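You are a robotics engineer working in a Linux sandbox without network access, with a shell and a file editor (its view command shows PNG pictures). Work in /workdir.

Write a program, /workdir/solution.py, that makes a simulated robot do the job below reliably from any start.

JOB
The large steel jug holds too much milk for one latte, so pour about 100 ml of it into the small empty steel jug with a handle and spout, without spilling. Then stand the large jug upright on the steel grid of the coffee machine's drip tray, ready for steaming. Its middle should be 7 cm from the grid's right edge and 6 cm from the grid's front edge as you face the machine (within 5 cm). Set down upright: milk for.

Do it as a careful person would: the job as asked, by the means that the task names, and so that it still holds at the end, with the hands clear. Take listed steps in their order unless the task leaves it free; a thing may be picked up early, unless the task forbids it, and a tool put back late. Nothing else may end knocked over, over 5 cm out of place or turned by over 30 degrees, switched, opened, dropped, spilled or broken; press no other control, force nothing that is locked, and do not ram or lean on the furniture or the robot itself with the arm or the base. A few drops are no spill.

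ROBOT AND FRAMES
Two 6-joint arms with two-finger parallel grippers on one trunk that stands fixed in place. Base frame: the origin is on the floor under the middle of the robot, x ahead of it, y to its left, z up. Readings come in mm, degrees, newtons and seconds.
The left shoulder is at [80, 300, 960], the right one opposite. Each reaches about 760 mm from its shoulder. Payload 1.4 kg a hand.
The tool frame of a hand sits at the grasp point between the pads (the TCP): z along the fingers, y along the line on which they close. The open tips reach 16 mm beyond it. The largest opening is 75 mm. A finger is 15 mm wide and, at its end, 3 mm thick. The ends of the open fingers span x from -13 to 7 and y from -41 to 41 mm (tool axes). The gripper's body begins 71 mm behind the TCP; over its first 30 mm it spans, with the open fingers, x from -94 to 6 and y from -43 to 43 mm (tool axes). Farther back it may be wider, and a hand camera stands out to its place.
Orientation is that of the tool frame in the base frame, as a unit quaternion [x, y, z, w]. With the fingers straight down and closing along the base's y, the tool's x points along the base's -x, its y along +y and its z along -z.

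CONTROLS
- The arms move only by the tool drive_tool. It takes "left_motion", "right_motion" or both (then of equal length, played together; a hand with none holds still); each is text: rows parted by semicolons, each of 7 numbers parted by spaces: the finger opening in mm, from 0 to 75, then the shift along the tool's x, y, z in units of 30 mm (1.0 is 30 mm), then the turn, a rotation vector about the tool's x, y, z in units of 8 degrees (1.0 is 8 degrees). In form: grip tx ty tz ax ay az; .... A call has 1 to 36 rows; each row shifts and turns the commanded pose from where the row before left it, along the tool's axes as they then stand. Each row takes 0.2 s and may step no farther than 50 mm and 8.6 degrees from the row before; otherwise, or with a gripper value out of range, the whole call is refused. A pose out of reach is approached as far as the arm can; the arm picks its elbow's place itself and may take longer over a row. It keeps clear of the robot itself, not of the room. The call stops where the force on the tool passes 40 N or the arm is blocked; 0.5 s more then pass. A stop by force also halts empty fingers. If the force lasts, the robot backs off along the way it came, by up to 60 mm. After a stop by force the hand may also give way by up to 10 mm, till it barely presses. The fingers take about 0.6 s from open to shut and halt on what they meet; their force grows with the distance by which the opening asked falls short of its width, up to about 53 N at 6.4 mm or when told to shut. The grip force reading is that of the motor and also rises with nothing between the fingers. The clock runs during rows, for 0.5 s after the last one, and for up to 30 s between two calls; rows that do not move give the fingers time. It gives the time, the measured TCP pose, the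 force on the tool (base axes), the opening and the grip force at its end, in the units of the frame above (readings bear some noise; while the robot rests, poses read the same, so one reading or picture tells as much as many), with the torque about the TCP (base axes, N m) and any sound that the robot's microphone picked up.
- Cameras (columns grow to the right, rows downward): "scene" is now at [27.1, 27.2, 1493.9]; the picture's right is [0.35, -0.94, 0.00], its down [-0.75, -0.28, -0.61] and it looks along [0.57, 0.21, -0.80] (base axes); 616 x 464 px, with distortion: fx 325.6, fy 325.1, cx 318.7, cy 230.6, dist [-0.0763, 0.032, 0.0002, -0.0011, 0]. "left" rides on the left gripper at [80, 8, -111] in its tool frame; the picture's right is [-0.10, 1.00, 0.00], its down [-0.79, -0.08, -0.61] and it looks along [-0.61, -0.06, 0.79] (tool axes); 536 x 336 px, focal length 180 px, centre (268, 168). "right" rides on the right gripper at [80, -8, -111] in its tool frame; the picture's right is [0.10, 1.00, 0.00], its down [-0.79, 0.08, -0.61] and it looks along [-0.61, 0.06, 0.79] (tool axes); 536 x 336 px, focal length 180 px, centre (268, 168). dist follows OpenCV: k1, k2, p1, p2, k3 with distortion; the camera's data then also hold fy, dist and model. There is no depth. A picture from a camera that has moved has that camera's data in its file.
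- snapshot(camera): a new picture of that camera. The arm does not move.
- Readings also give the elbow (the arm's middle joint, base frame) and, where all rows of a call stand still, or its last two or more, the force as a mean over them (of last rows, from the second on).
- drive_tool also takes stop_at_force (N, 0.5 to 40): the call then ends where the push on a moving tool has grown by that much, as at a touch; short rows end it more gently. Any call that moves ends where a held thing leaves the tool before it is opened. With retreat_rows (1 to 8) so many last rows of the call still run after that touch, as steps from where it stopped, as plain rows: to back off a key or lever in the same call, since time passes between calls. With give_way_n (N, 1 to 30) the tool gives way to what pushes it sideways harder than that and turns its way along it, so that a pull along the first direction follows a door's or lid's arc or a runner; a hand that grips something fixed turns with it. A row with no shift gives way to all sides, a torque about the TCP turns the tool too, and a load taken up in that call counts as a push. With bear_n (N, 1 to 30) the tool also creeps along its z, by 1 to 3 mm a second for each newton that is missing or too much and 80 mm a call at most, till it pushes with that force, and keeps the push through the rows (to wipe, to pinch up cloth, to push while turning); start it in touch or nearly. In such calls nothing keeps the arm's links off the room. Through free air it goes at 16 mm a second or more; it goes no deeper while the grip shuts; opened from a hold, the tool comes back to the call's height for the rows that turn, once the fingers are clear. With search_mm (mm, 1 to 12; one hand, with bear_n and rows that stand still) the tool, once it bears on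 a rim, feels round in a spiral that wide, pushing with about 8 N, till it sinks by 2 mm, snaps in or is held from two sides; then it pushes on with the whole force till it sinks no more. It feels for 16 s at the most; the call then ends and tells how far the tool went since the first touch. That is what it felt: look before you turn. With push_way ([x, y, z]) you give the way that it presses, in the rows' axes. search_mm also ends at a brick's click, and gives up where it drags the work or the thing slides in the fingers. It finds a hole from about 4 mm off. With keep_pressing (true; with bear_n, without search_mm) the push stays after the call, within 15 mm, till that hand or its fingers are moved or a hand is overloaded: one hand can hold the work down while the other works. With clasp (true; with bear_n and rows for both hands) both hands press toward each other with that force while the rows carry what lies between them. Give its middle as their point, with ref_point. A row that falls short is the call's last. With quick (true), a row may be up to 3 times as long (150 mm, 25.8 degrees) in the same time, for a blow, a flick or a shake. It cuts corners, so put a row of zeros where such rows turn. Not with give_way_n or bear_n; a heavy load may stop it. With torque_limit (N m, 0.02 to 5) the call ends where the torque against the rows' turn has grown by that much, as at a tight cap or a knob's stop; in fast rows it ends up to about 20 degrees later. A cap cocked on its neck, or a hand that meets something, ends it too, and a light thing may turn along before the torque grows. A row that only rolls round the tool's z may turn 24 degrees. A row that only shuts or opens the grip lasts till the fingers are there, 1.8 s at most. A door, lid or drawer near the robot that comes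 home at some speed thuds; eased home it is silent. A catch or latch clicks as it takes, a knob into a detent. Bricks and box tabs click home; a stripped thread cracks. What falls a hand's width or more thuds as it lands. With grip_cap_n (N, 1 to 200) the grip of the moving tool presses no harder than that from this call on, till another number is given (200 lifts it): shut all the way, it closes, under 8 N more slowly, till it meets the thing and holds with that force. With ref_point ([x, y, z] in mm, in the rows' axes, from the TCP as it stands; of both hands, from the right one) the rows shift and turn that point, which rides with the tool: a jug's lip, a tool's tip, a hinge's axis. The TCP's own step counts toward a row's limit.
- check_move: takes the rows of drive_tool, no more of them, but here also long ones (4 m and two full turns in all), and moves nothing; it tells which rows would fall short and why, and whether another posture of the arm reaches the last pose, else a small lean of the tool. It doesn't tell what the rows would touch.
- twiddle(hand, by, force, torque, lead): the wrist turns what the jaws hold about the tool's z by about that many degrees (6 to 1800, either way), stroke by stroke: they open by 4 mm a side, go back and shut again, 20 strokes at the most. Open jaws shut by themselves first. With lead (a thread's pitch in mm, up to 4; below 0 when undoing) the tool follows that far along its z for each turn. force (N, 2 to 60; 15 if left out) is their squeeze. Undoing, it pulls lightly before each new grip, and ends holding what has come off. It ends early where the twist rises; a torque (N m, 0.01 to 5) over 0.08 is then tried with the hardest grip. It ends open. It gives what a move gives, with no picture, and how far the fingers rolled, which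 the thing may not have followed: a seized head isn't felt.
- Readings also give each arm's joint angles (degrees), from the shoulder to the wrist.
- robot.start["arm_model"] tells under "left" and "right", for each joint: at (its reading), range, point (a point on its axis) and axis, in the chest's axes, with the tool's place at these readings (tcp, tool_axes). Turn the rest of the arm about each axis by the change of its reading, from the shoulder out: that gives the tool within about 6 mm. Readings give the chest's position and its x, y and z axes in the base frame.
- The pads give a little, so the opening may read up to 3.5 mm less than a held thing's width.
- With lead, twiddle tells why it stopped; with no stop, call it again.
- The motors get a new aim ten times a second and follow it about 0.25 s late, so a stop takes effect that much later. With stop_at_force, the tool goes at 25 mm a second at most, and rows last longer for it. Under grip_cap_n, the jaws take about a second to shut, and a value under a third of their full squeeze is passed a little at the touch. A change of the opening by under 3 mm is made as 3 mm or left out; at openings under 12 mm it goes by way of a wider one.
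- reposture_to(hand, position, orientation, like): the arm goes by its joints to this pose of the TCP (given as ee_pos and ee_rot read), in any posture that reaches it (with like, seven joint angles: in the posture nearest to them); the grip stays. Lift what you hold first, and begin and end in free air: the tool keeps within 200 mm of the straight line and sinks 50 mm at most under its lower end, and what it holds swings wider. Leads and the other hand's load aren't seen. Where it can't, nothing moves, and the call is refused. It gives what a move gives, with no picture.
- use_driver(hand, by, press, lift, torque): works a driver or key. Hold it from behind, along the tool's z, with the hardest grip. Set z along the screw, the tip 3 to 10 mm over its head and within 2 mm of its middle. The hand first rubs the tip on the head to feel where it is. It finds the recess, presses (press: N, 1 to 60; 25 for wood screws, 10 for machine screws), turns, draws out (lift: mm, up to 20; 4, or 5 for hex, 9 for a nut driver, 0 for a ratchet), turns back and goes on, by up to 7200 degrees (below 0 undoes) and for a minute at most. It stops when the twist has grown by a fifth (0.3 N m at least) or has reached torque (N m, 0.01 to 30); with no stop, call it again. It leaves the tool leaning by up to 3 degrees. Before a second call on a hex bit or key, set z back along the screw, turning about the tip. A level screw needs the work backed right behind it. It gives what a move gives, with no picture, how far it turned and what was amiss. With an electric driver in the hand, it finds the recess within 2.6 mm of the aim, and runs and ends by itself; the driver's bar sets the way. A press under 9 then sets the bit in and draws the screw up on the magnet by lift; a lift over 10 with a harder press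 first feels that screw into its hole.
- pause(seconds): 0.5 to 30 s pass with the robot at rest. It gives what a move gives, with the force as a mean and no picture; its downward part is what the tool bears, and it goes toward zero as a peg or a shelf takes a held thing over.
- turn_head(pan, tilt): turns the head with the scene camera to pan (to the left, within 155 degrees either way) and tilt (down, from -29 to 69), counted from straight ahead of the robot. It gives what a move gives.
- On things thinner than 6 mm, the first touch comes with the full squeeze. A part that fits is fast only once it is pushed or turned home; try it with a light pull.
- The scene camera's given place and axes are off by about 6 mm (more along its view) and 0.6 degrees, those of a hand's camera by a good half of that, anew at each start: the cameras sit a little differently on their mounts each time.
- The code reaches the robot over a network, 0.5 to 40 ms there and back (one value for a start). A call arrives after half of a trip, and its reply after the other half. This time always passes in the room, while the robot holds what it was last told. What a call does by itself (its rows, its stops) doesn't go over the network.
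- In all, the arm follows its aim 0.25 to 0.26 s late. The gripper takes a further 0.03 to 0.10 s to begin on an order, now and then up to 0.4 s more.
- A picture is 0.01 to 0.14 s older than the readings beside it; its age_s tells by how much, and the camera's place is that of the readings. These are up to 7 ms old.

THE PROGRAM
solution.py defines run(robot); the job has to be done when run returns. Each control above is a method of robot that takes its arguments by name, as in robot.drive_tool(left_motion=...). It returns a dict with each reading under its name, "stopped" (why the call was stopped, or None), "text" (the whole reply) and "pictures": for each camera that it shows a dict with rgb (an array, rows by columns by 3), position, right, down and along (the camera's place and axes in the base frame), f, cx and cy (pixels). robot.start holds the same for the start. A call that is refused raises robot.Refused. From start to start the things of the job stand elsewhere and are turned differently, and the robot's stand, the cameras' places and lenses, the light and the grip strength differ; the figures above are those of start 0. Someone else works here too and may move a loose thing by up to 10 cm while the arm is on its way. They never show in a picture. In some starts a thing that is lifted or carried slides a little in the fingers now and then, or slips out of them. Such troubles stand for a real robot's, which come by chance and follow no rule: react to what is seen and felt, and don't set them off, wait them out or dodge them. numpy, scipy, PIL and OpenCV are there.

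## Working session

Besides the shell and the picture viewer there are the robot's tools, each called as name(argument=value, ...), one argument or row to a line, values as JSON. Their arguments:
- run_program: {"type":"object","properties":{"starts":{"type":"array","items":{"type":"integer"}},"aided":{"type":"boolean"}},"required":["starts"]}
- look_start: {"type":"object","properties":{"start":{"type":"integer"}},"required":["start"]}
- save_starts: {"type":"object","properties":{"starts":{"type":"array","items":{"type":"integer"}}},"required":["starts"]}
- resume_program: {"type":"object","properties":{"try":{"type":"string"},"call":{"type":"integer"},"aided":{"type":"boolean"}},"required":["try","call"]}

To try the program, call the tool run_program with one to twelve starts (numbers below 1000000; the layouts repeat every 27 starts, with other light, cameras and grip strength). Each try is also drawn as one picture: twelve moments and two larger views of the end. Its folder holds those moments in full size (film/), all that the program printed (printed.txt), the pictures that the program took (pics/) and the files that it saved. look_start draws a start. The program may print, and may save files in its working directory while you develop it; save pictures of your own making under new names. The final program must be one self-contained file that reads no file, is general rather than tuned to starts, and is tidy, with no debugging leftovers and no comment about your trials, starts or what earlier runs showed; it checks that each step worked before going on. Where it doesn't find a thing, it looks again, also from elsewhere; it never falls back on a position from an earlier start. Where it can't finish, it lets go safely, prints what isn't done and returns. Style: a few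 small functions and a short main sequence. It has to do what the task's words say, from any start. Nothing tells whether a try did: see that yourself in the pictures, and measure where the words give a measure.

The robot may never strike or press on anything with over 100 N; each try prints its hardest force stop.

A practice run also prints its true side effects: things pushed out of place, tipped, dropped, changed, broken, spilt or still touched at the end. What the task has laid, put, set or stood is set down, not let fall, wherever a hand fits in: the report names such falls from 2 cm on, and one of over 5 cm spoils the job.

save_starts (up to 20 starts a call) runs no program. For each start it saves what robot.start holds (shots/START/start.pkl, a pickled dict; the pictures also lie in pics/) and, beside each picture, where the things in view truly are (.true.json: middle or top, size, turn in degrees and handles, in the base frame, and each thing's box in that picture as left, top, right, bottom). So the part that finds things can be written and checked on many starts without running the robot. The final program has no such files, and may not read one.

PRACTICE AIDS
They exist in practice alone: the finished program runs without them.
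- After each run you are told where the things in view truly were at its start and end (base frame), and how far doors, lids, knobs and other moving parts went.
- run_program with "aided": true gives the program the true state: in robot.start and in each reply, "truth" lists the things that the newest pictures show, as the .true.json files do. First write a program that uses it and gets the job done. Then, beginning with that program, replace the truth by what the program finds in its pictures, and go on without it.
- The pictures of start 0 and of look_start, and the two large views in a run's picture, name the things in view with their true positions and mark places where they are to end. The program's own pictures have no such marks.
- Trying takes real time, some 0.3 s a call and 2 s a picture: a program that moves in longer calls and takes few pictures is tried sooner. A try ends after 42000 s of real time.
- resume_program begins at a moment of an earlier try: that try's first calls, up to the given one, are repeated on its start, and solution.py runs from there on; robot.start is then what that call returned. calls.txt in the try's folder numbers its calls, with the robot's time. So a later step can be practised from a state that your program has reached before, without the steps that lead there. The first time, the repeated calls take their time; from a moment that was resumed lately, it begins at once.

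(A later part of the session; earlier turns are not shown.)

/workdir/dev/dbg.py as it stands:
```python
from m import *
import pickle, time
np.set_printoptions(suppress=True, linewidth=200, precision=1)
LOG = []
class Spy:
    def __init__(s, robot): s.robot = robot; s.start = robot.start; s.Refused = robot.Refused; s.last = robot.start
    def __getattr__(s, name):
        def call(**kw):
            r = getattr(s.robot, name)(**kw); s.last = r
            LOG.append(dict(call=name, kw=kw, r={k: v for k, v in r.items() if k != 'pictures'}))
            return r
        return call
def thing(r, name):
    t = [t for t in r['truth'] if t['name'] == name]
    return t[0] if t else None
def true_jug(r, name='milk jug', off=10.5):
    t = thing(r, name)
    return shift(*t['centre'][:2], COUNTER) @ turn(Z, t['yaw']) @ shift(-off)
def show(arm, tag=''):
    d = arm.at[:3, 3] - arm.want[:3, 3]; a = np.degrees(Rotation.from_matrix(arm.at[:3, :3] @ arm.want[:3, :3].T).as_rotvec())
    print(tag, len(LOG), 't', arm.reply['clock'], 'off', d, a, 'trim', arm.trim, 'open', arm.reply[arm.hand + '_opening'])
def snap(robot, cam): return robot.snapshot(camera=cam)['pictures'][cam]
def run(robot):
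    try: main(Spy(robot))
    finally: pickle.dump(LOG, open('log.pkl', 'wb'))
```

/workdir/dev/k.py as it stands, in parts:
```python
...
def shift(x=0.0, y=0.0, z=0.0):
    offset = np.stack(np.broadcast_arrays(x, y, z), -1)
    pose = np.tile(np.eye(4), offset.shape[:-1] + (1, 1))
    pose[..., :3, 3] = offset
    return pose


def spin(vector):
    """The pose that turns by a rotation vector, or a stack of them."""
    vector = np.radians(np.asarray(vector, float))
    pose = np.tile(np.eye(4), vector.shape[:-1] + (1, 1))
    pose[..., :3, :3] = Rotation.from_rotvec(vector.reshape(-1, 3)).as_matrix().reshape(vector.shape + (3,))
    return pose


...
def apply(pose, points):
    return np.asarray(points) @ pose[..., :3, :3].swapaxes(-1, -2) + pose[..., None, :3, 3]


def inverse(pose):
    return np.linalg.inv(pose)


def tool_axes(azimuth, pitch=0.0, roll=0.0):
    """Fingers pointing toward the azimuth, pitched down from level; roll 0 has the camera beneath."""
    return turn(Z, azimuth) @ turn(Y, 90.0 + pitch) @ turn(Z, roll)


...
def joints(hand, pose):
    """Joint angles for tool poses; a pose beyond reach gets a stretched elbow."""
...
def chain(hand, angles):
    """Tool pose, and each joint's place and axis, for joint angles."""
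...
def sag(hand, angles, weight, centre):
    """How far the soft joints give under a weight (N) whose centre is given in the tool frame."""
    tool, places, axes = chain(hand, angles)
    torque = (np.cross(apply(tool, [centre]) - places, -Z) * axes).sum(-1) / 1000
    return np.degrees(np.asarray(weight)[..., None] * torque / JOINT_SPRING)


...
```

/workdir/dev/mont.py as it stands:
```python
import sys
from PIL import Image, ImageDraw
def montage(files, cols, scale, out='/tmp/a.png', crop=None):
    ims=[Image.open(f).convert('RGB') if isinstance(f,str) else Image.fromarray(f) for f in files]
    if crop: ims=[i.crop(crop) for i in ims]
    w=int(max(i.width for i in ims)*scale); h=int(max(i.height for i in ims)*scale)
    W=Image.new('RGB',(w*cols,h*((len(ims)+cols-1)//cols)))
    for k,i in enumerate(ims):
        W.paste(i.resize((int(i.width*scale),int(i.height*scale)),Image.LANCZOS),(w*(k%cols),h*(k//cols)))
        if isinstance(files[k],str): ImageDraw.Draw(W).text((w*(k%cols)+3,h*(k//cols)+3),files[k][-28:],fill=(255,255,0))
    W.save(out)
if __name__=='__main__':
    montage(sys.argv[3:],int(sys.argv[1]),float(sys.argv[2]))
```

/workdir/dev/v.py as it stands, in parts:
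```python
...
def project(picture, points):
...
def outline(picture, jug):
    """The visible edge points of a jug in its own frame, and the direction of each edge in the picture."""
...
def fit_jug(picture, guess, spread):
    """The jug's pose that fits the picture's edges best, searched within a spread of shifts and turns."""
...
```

View /tmp/a.png

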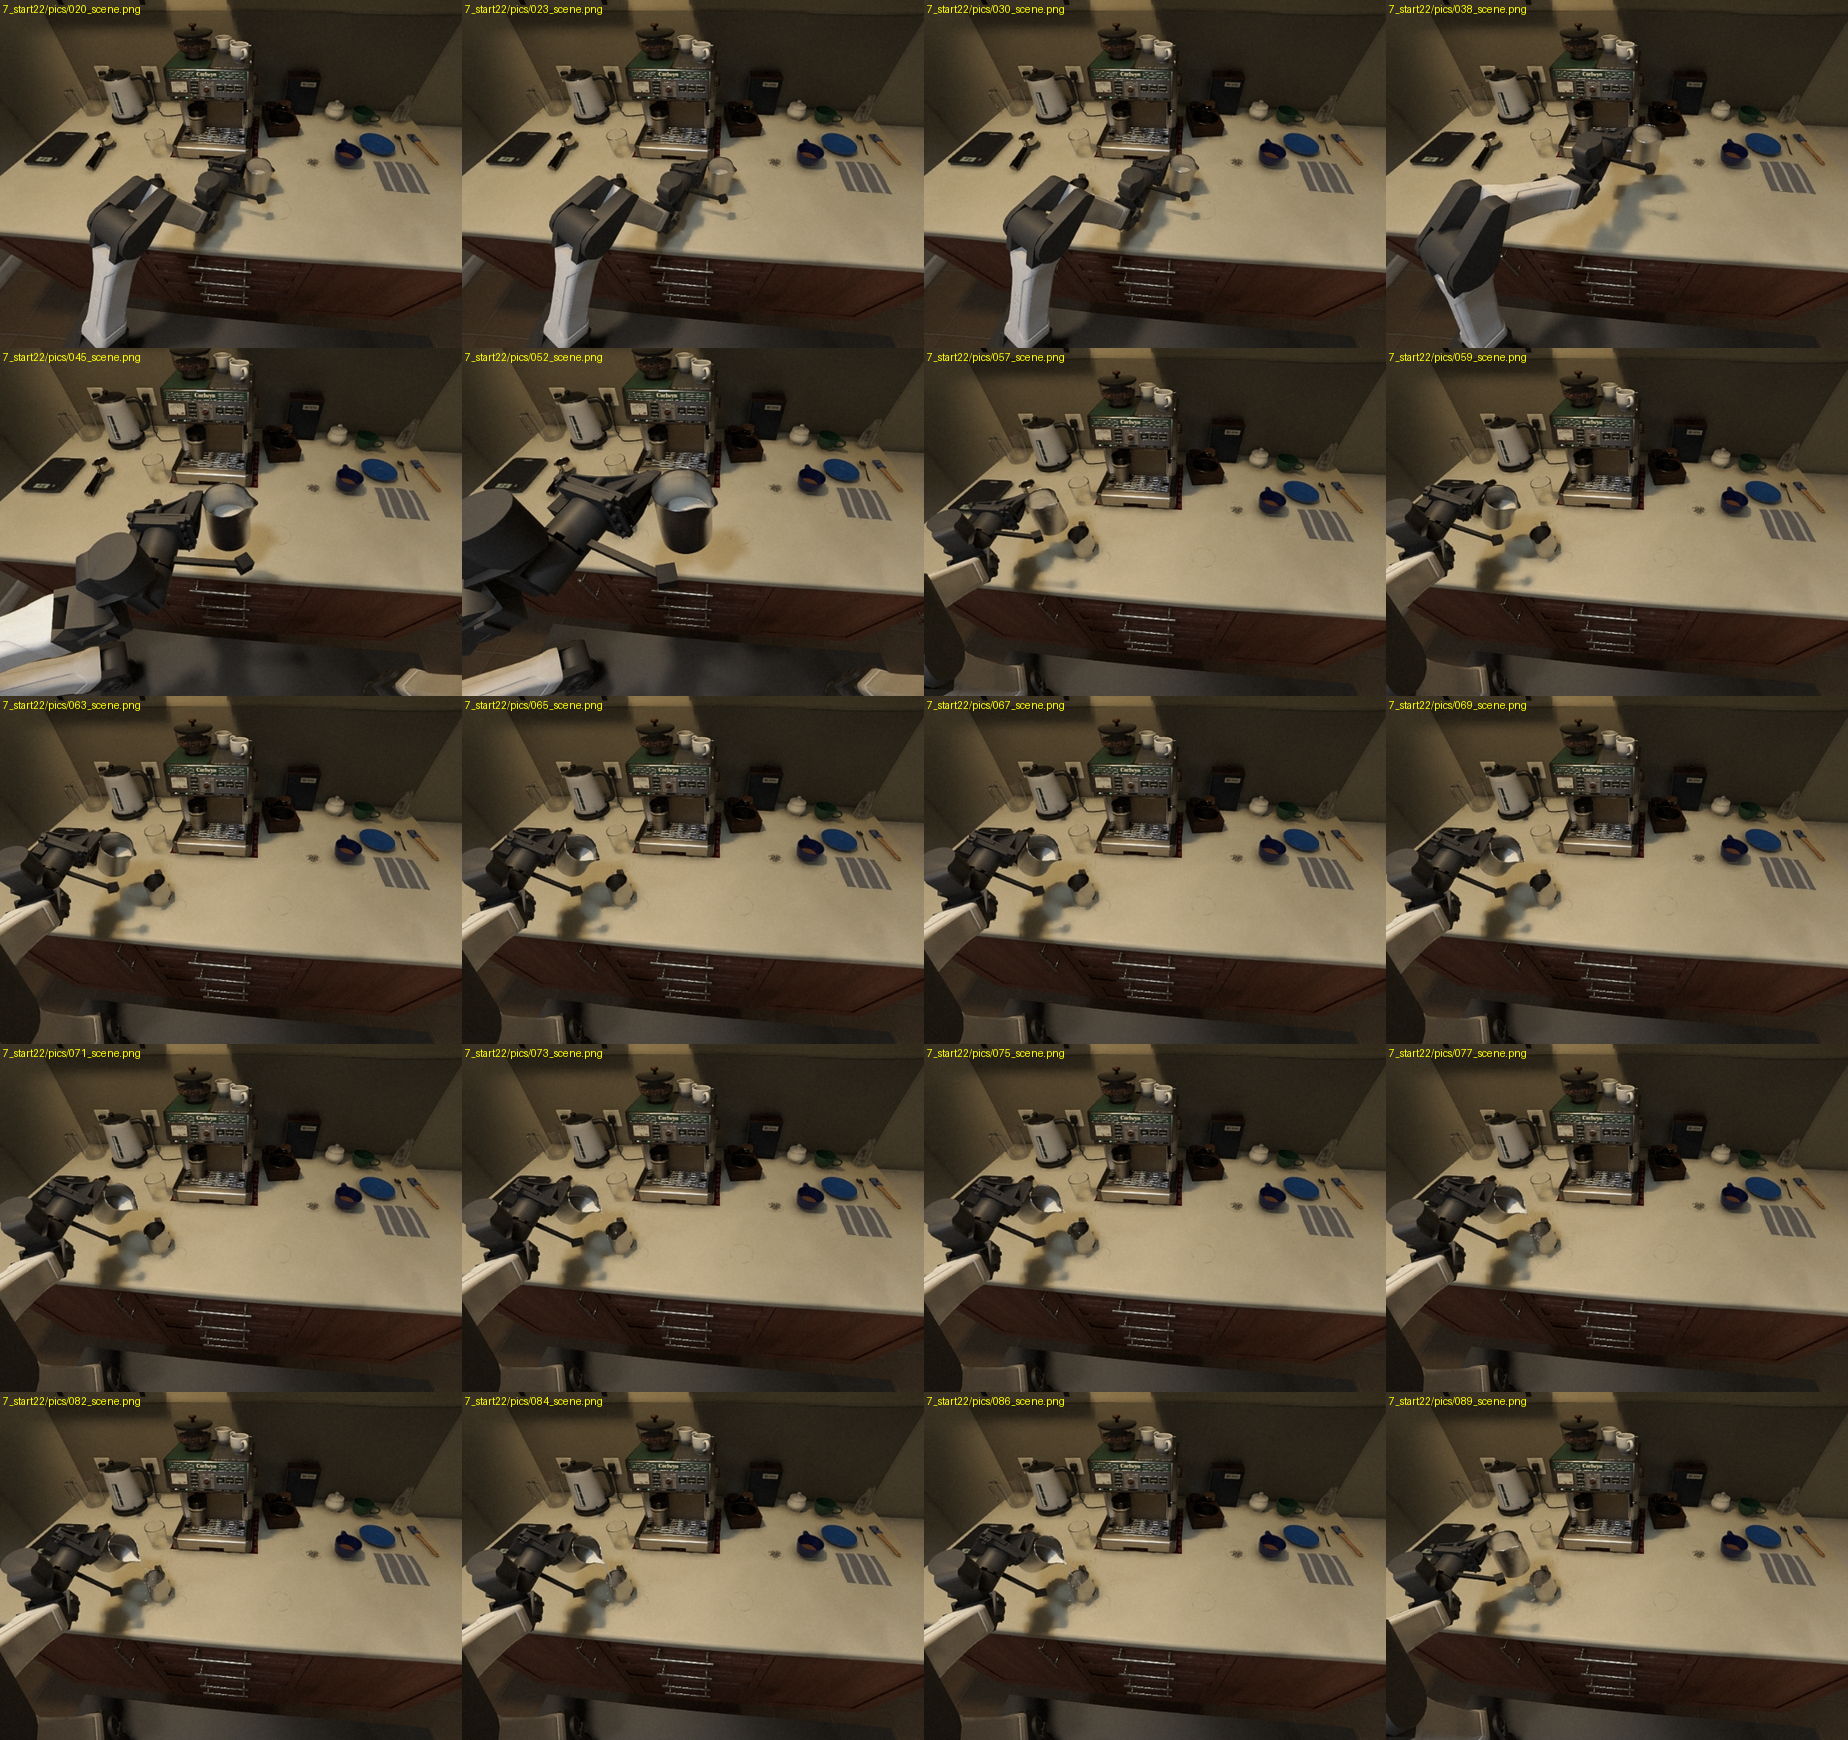

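```bash
cd /workdir/dev && python - <<'E'
from mont import *
P='../runs/007_start22/pics/'
montage([P+f'{n:03d}_scene.png' for n in (69,71,73,75,77,82,84,86)],4,3.2,crop=(110,170,250,310))
montage([P+f'{n:03d}_left.png' for n in (10,14,19,22,44,81,102,108,116)],3,1.1,out='/tmp/b.png')
montage([P+f'{n:03d}_scene.png' for n in (45,52,95)],3,4,crop=(230,150,370,290),out='/tmp/c.png')
E
```

```text
(no output)
```

View /tmp/a.png

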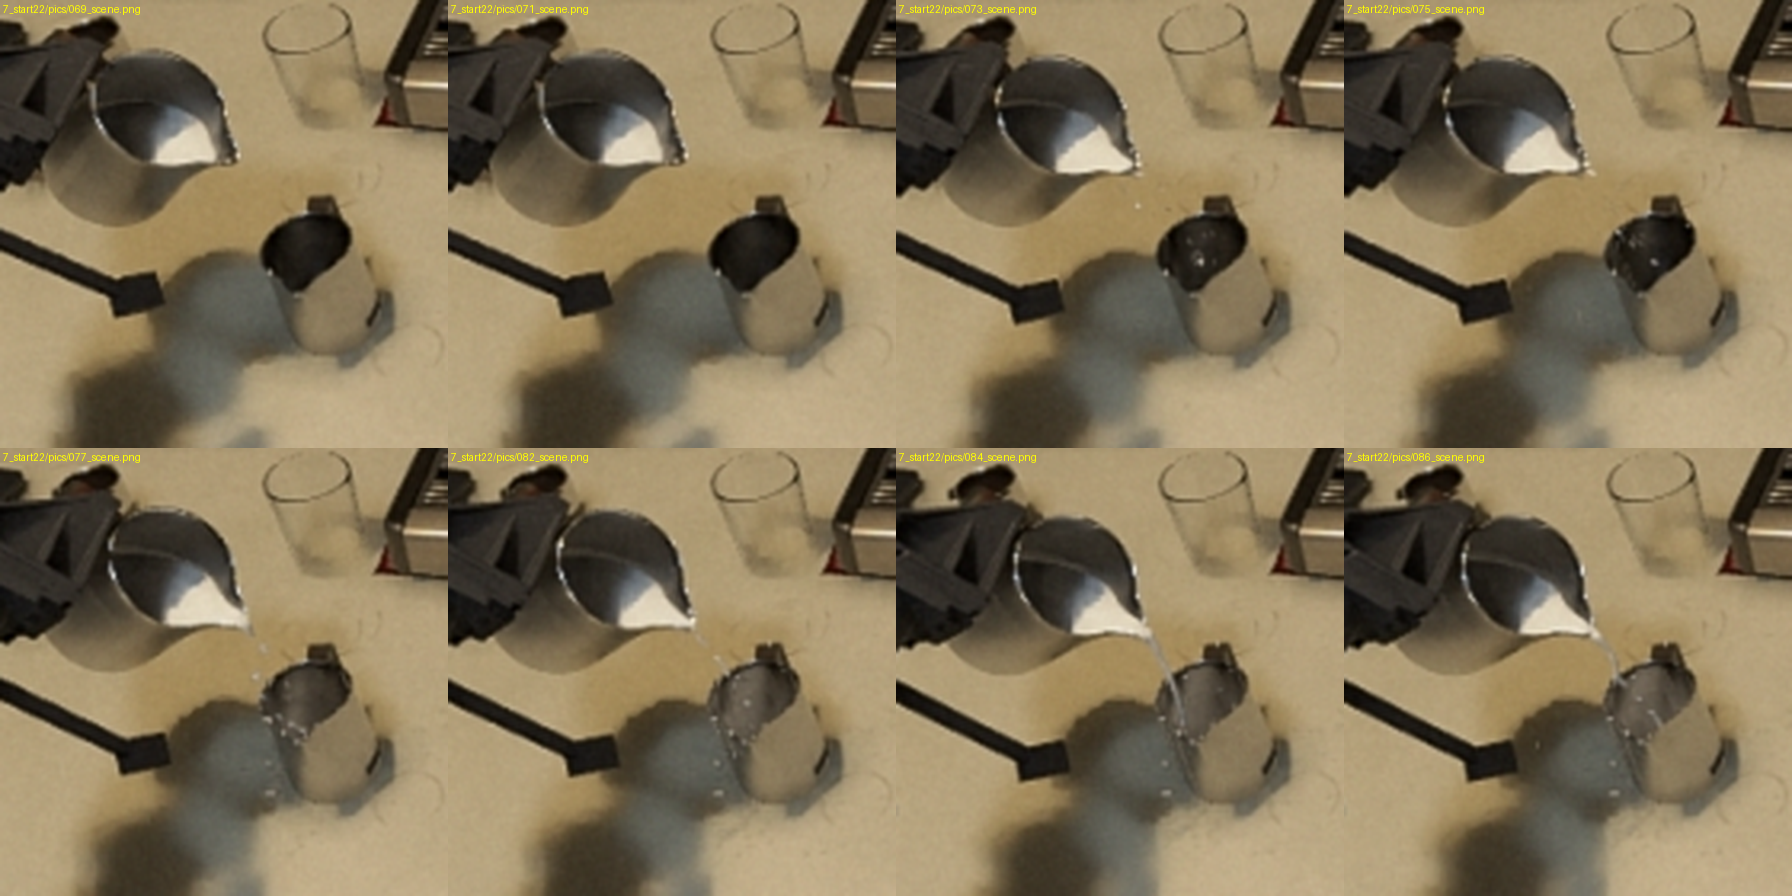

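View /tmp/b.png

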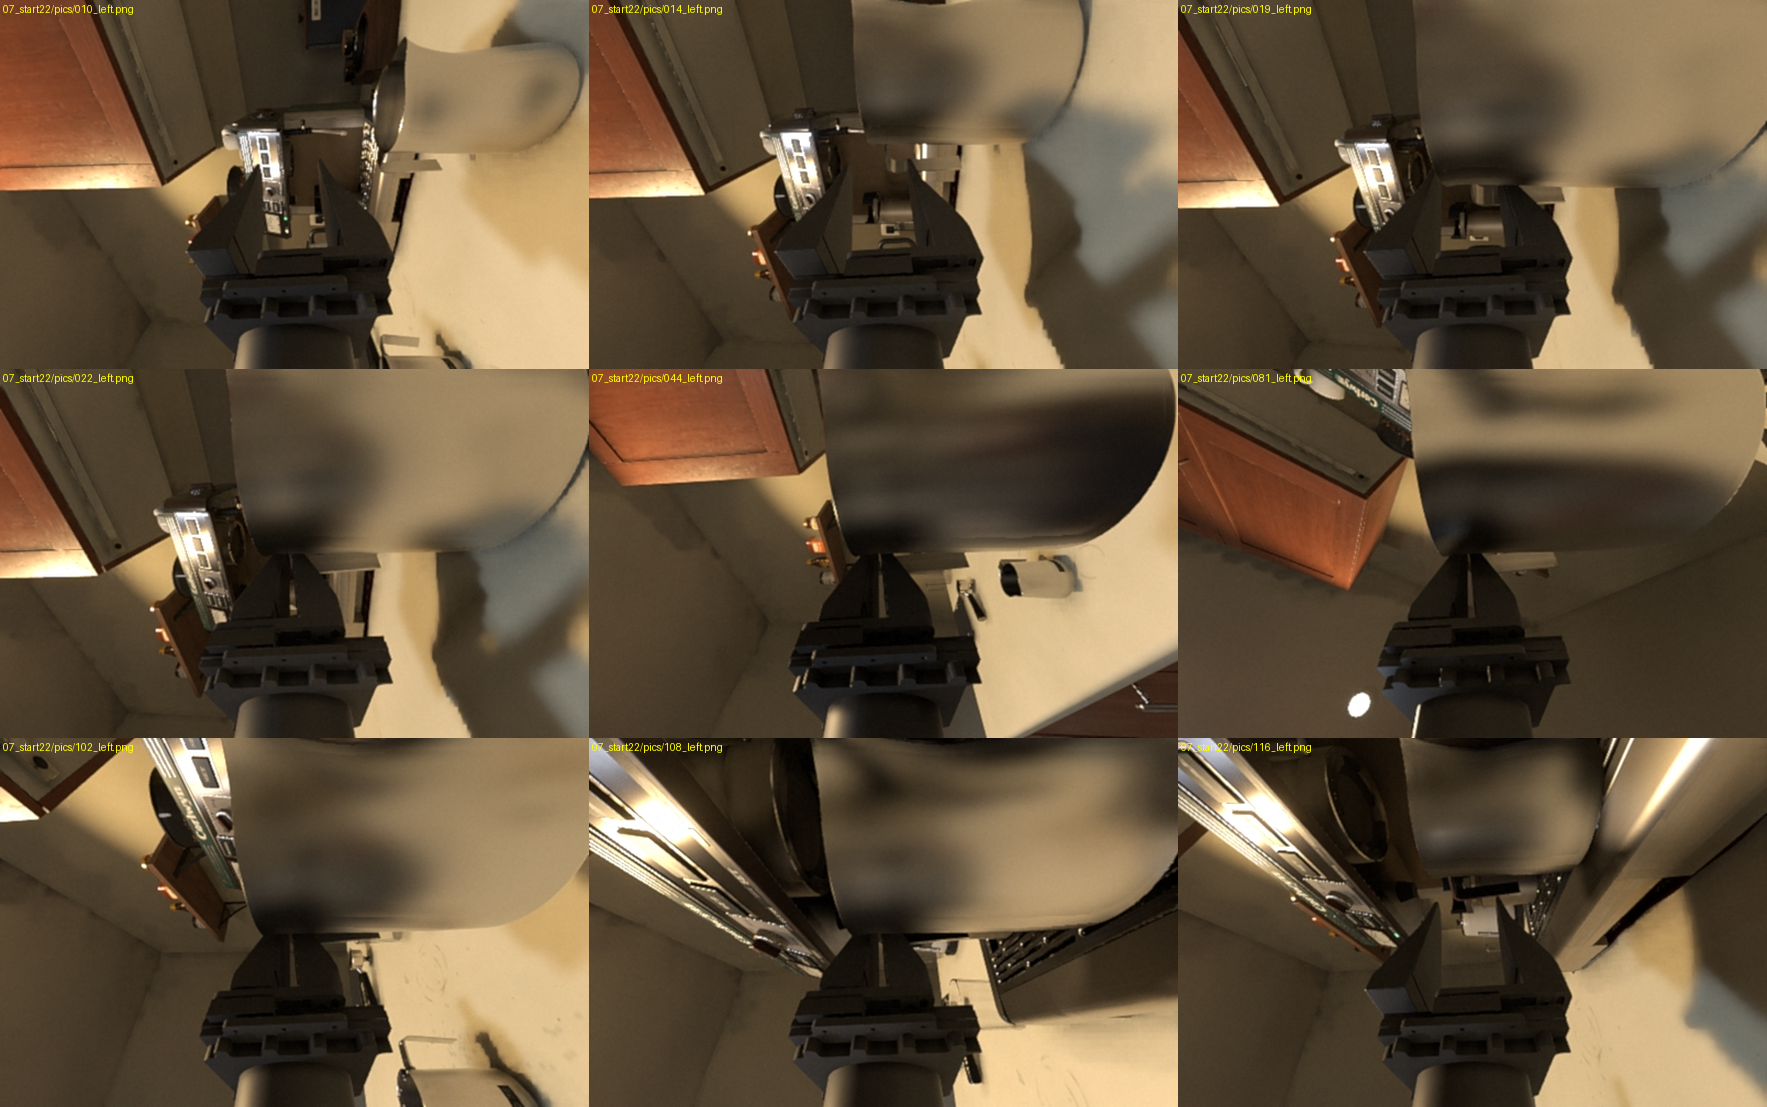

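View /tmp/c.png

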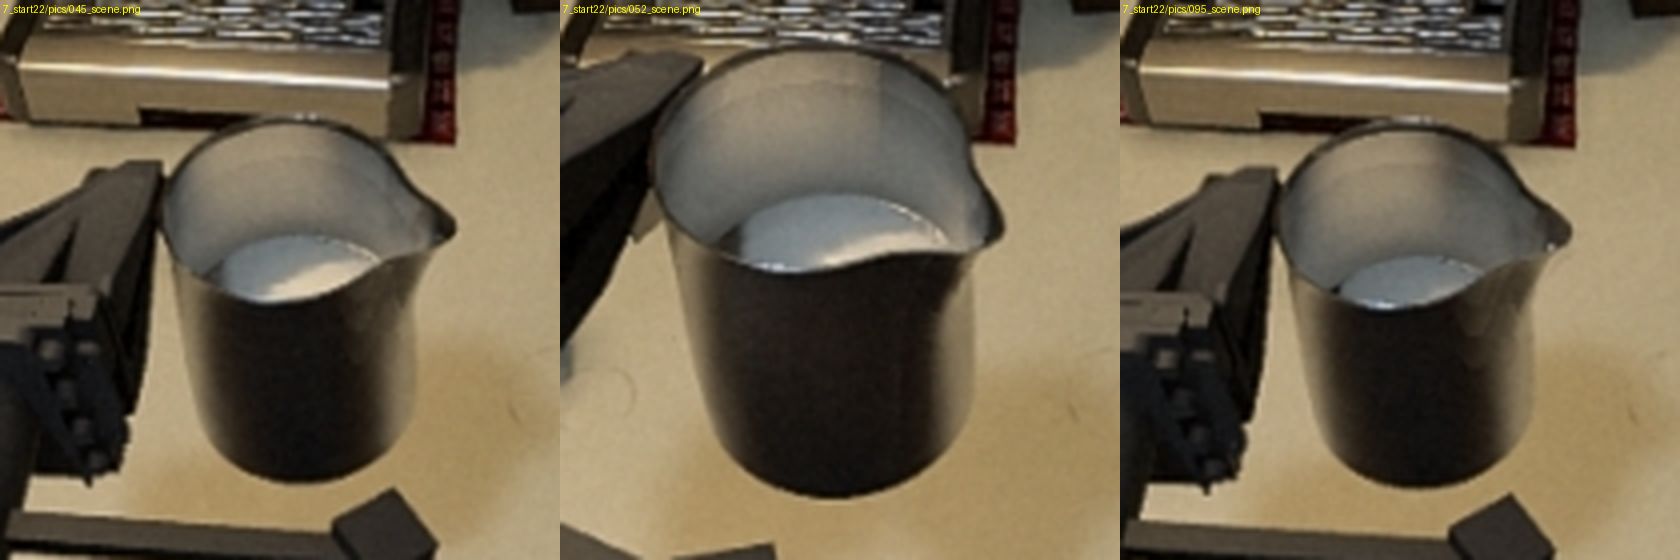

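```bash
cd /workdir/dev && cat > t.py <<'E'
from v import *
from dbg import *
import json, glob, os
from PIL import Image
from mont import montage
def load(f):
    c = json.load(open(f[:-4] + '.json')); c = {k: (np.array(v) if isinstance(v, list) else v) for k, v in c.items()}
    c['rgb'] = np.array(Image.open(f).convert('RGB')); return c
def rd(r, h):
    T = shift(*r[h + '_ee_pos']); T[:3, :3] = Rotation.from_quat(r[h + '_ee_rot']).as_matrix(); return T
def shots(run):
    """(picture file, snapshot reply, last move reply)"""
    L = pickle.load(open(run + '/log.pkl', 'rb')); fs = sorted(f for f in glob.glob(run + '/pics/*.png') if not os.path.basename(f).startswith('000')); out = []; last = None
    for e in L:
        if e['call'] == 'snapshot': out.append((fs[len(out)], e['r'], last))
        elif 'left_ee_pos' in e['r']: last = e['r']
    return out
def draw(pic, ptsets, z=4, size=None, centre=None, gamma=.8):
    us = [project(pic, p) for p in ptsets]; u = np.vstack(us)
    if size is None: size = int((u.max(0) - u.min(0)).max() + 24)
    c = (((u.min(0) + u.max(0)) / 2 if centre is None else np.array(centre)) - size / 2).astype(int)
    if z > 20: z = z / size
    im = np.array(Image.fromarray(pic['rgb']).crop((*c, *(c + size))).point(lambda v: 255 * (v / 255) ** gamma).resize((int(size * z), int(size * z)), Image.BICUBIC))
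    for uu, col in zip(us, [(255, 0, 0), (0, 255, 0), (0, 120, 255), (255, 255, 0)] * 5):
        for q in (uu - c + .5) * z - .5: cv2.circle(im, tuple(int(a) for a in q * 8), 9, col, -1, cv2.LINE_AA, 3)
    return im
def rv(A): return np.degrees(Rotation.from_matrix(A[:3, :3]).as_rotvec())
def mid(J): return apply(J, [[0, 0, 70.]])[0]
E
cat > an3.py <<'E'
from t import *
from scipy.optimize import least_squares
def handle_grasp(side, slant):
    return shift(51 / np.cos(np.radians(slant)), 0, 96) @ tool_axes(-side * (90 - slant), 0, -side * 90.0) @ shift(z=-2)
G = handle_grasp(1, 10)
D = [(f, thing(r, 'milk jug'), m) for f, r, m in shots('../runs/007_start22') if 'scene' in f and m and m['left_opening'] < 5 and thing(r, 'milk jug')]
print(D[8][1])
D = D[1:-3]
def res(x, flex=True):
    out = []
    for f, t, m in D:
        q = joints('left', rd(m, 'left')); q = q + x[:6] + x[12] * sag('left', q, 4.3, np.array([47, 0, 0.]))
        J = chain('left', q)[0] @ inverse(G) @ shift(*x[6:9]) @ spin(x[9:12])
        out.append(np.r_[apply(J, [[10.5, 0, 55]])[0] - t['centre'], 2 * (np.degrees(np.arccos(J[2, 2])) - t['tilt']), 1 * (np.degrees(np.arctan2(J[1, 0], J[0, 0])) - t['yaw'])])
    return np.array(out)
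r = least_squares(lambda x: np.r_[res(x).ravel(), x[:6] / 2, (x[6:9] - [3, -1.5, 3.7]) / 2, x[9:12] / 1.5, x[12]], np.zeros(13))
print(r.x.round(2), r.x[12]); print(np.c_[res(r.x), res(np.zeros(13))])
ims = []
for f, t, m in [D[i] for i in (1, 2, 3, 4, 6, 8, 14, 18)]:
    pic = load(f); q = joints('left', rd(m, 'left')); q = q + r.x[:6] + r.x[12] * sag('left', q, 4.3, np.array([47, 0, 0.])); J = chain('left', q)[0] @ inverse(G) @ shift(*r.x[6:9]) @ spin(r.x[9:12])
    F, sc = fit_jug(pic, J, [8, 8, 8, 3, 3, 3]); print(f[-13:], mid(F) - mid(J), rv(F @ inverse(J)), sc)
    ims.append(draw(pic, [apply(F, outline(pic, F)[0])], 440))
montage(ims, 4, 1)
E
python an3.py
```

```text
{'name': 'milk jug', 'centre': [478.0, 417.0, 1092.0], 'size': [133.0, 88.0, 110.0], 'yaw': 83.0, 'tilt': 43, 'foot_top_z': [1004.0, 1180.0], 'handles': [[482.0, 457.0, 1143.0]]}/workdir/dev/an3.py:14: RuntimeWarning: invalid value encountered in arccos
  out.append(np.r_[apply(J, [[10.5, 0, 55]])[0] - t['centre'], 2 * (np.degrees(np.arccos(J[2, 2])) - t['tilt']), 1 * (np.degrees(np.arctan2(J[1, 0], J[0, 0])) - t['yaw'])])
Traceback (most recent call last):
  File "/workdir/dev/an3.py", line 16, in <module>
    r = least_squares(lambda x: np.r_[res(x).ravel(), x[:6] / 2, (x[6:9] - [3, -1.5, 3.7]) / 2, x[9:12] / 1.5, x[12]], np.zeros(13))
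ValueError: array must not contain infs or NaNs
```

View /tmp/a.png

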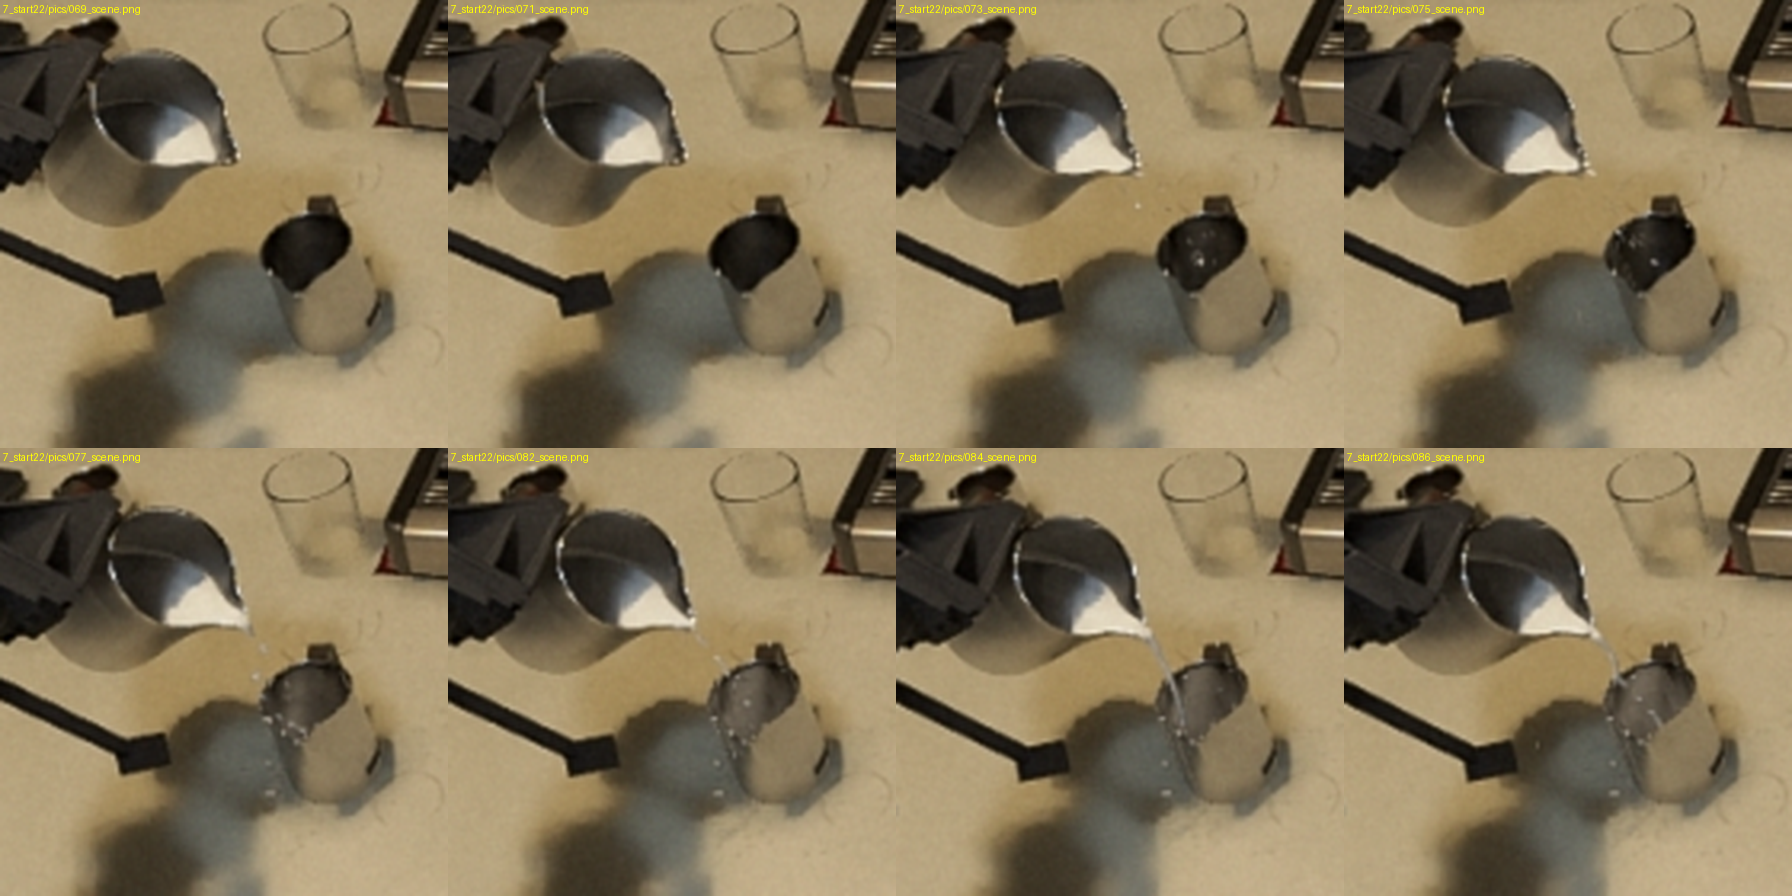

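```bash
cd /workdir/dev && sed -i 's/np.arccos(J\[2, 2\])/np.arccos(min(1, J[2, 2]))/; s/x\[12\]\], np.zeros(13))/x[12]], np.ones(13)*.1)/' an3.py && python an3.py
```

```text
{'name': 'milk jug', 'centre': [478.0, 417.0, 1092.0], 'size': [133.0, 88.0, 110.0], 'yaw': 83.0, 'tilt': 43, 'foot_top_z': [1004.0, 1180.0], 'handles': [[482.0, 457.0, 1143.0]]}
[-0.1 -0.4 -1.6 -3.7 -2.3 -1.3 -3.  14.4 -3.1 -0.8  2.6  2.1  0.3] 0.26568656148286374
[[  1.1   3.7  -0.1   0.4  -0.6  13.3   2.4 -10.6  -4.9  -0.6]
 [ -0.5   2.6   0.3  -0.6  -0.7  13.5   0.5 -10.8  -8.   -0.7]
 [  0.7  -1.    0.5   2.4  -0.1  18.1   1.2 -12.4  -5.7   0. ]
 [ -2.2   8.3  -0.   -0.5   0.1  16.2   2.7 -12.6  -7.5   0.2]
 [ -1.7   1.5  -0.   -0.1  -0.3  12.9  -0.6  -9.3  -7.8  -0.3]
 [ -1.   -1.   -0.3   0.6  -0.5  12.1  -5.8 -12.2  -4.2  -2.2]
 [ -0.4  -1.3   0.    0.5  -0.2  12.7  -5.9 -11.8  -4.3  -2. ]
 [  0.8  -0.7  -0.6  -0.9   0.1  13.2  -5.8 -13.7  -5.4  -2.8]
 [  0.8  -0.7  -0.6  -0.9   0.1  13.2  -5.8 -13.7  -5.4  -2.8]
 [  1.   -0.8  -0.8   0.7  -0.4  13.2  -6.1 -14.4  -3.7  -3.8]
 [  1.   -0.8  -0.8   0.7  -0.4  13.2  -6.1 -14.4  -3.7  -3.8]
 [  1.4  -1.3  -0.3   0.8   0.5  13.4  -6.7 -14.5  -3.4  -3.6]
 [  1.4  -1.3  -0.3   0.8   0.5  13.4  -6.7 -14.5  -3.4  -3.6]
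 [  1.7  -0.8  -0.2   0.3   0.1  13.5  -6.3 -15.   -3.7  -4.7]
 [  1.6  -0.1  -0.3   1.    0.4  13.3  -5.6 -15.   -3.1  -4.5]
 [  2.3  -0.1  -0.6  -0.2   0.5  13.7  -5.7 -15.9  -4.1  -5.1]
 [  2.3  -0.1  -0.6  -0.2   0.5  13.7  -5.7 -15.9  -4.1  -5.1]
 [ -1.7   0.   -0.1  -0.3  -0.3  13.   -2.   -9.5  -8.   -0.3]
 [  0.6  -1.2   0.9   0.9  -1.   18.1   1.1 -11.9  -7.5  -0.8]]
038_scene.png [  9.5 -11.2   1.1] [ 2.3  2.2 -9.1] 0.37627962
045_scene.png [-0.8 -5.   5. ] [ 0.9  1.1 -1.7] 0.4473835
052_scene.png [  1.8 -13.2   4.7] [ 2.2  0.2 -0.5] 0.42489323
057_scene.png [ 4.4 -6.1  4. ] [-1.7  2.3 -8.9] 0.43179983
063_scene.png [ 4.1 -1.6  4.3] [0.1 5.2 1.1] 0.44837564
067_scene.png [ 1.2 -4.3  6.9] [1.  4.1 1.9] 0.4509803
082_scene.png [ 7.3  1.2 -2. ] [0.1 3.7 2.6] 0.42366576
095_scene.png [ 0.9 -4.8  4.1] [ 1.   1.3 -5.7] 0.4363336
```

View /tmp/a.png

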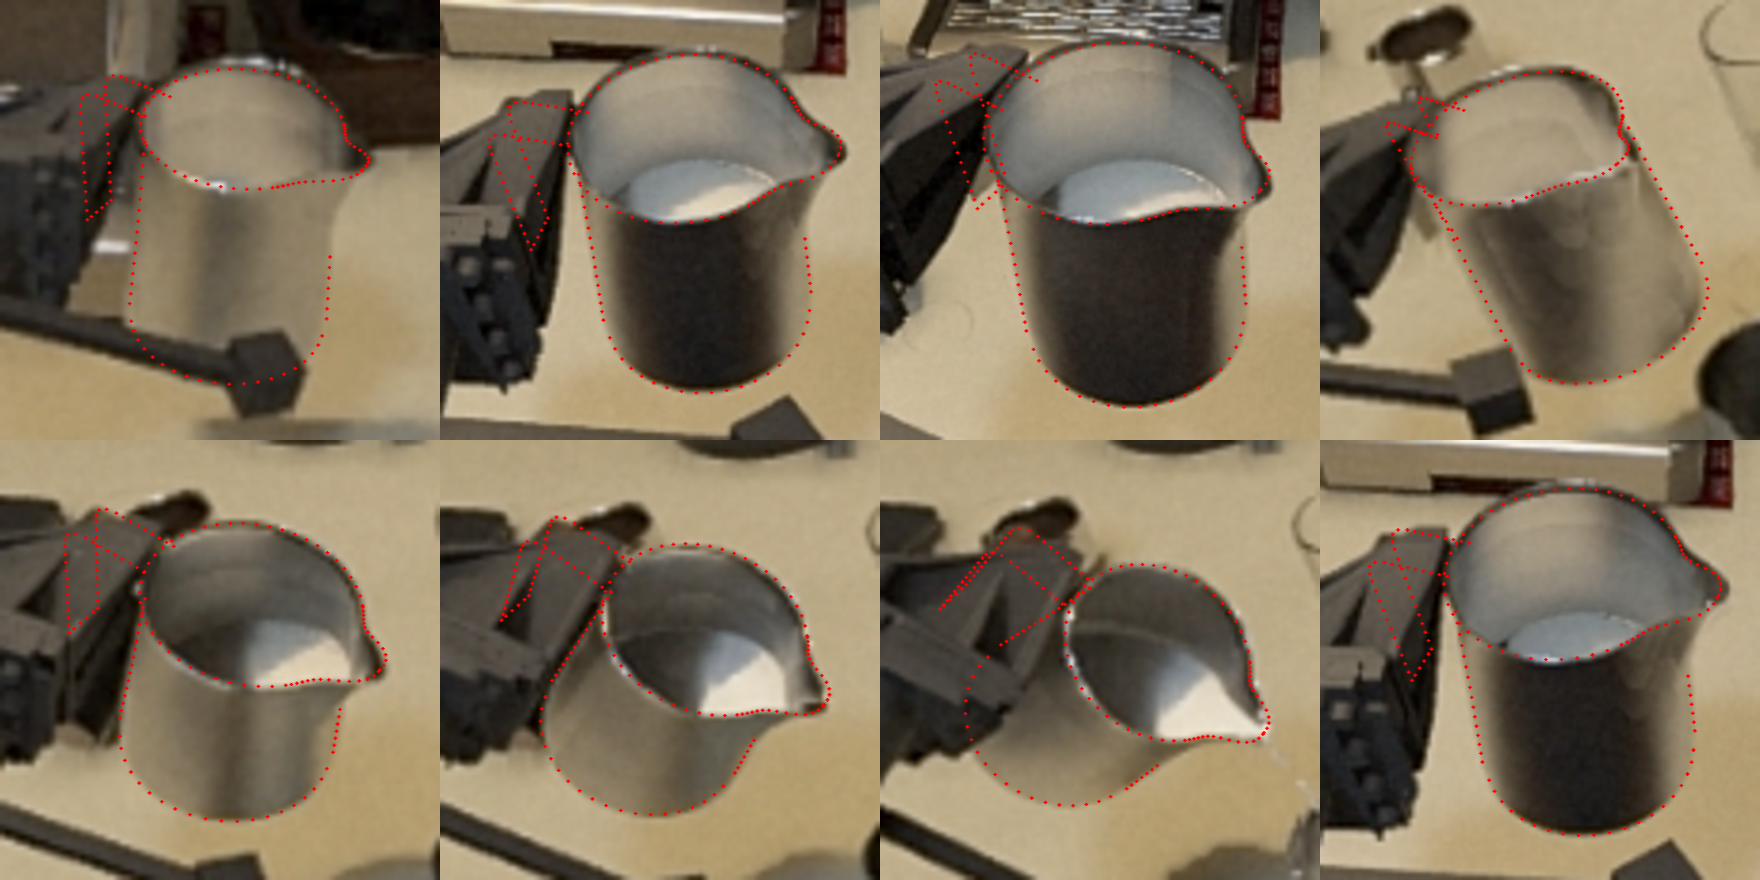

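```bash
cd /workdir/dev && cat > an4.py <<'E'
from t import *
def rect(cam,plane,val,a0,a1,b0,b1,s=2.5):
    B,A=np.meshgrid(np.arange(b1,b0,-1/s),np.arange(a1,a0,-1/s),indexing='ij')
    P=np.stack([B,A,0*A+val],-1) if plane=='z' else np.stack([0*A+val,A,B],-1)
    uv=project(cam,P).astype(np.float32)
    im=cv2.remap(cam['rgb'],uv[...,0],uv[...,1],cv2.INTER_CUBIC); im=(255*(im/255.)**.6).astype(np.uint8)
    for b in range(b1,b0,-20):
        cv2.putText(im,str(b),(0,int((b1-b)*s)+4),0,.35,(255,0,0))
        for a in range(a1,a0,-20): cv2.circle(im,(int((a1-a)*s),int((b1-b)*s)),1,(255,0,0),-1)
    for a in range(a1,a0,-40): cv2.putText(im,str(a),(int((a1-a)*s)-10,12),0,.35,(255,0,0))
    return im
c=load('../runs/006_start4/pics/005_scene.png')
d=load('../runs/007_start22/pics/102_left.png')
a=np.array(Image.fromarray(c['rgb']).crop((180,0,370,220)).point(lambda v:255*(v/255)**.6).resize((760,880),Image.BICUBIC))
e=load('../runs/007_start22/pics/120_scene.png')
b=np.array(Image.fromarray(e['rgb']).crop((190,20,380,240)).point(lambda v:255*(v/255)**.6).resize((760,880),Image.BICUBIC))
montage([rect(c,'x',740,0,360,1000,1320,2.2),rect(c,'z',961,0,360,600,920,2.2),a,b],2,.95)
E
python an4.py
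```

```text
(no output)
```

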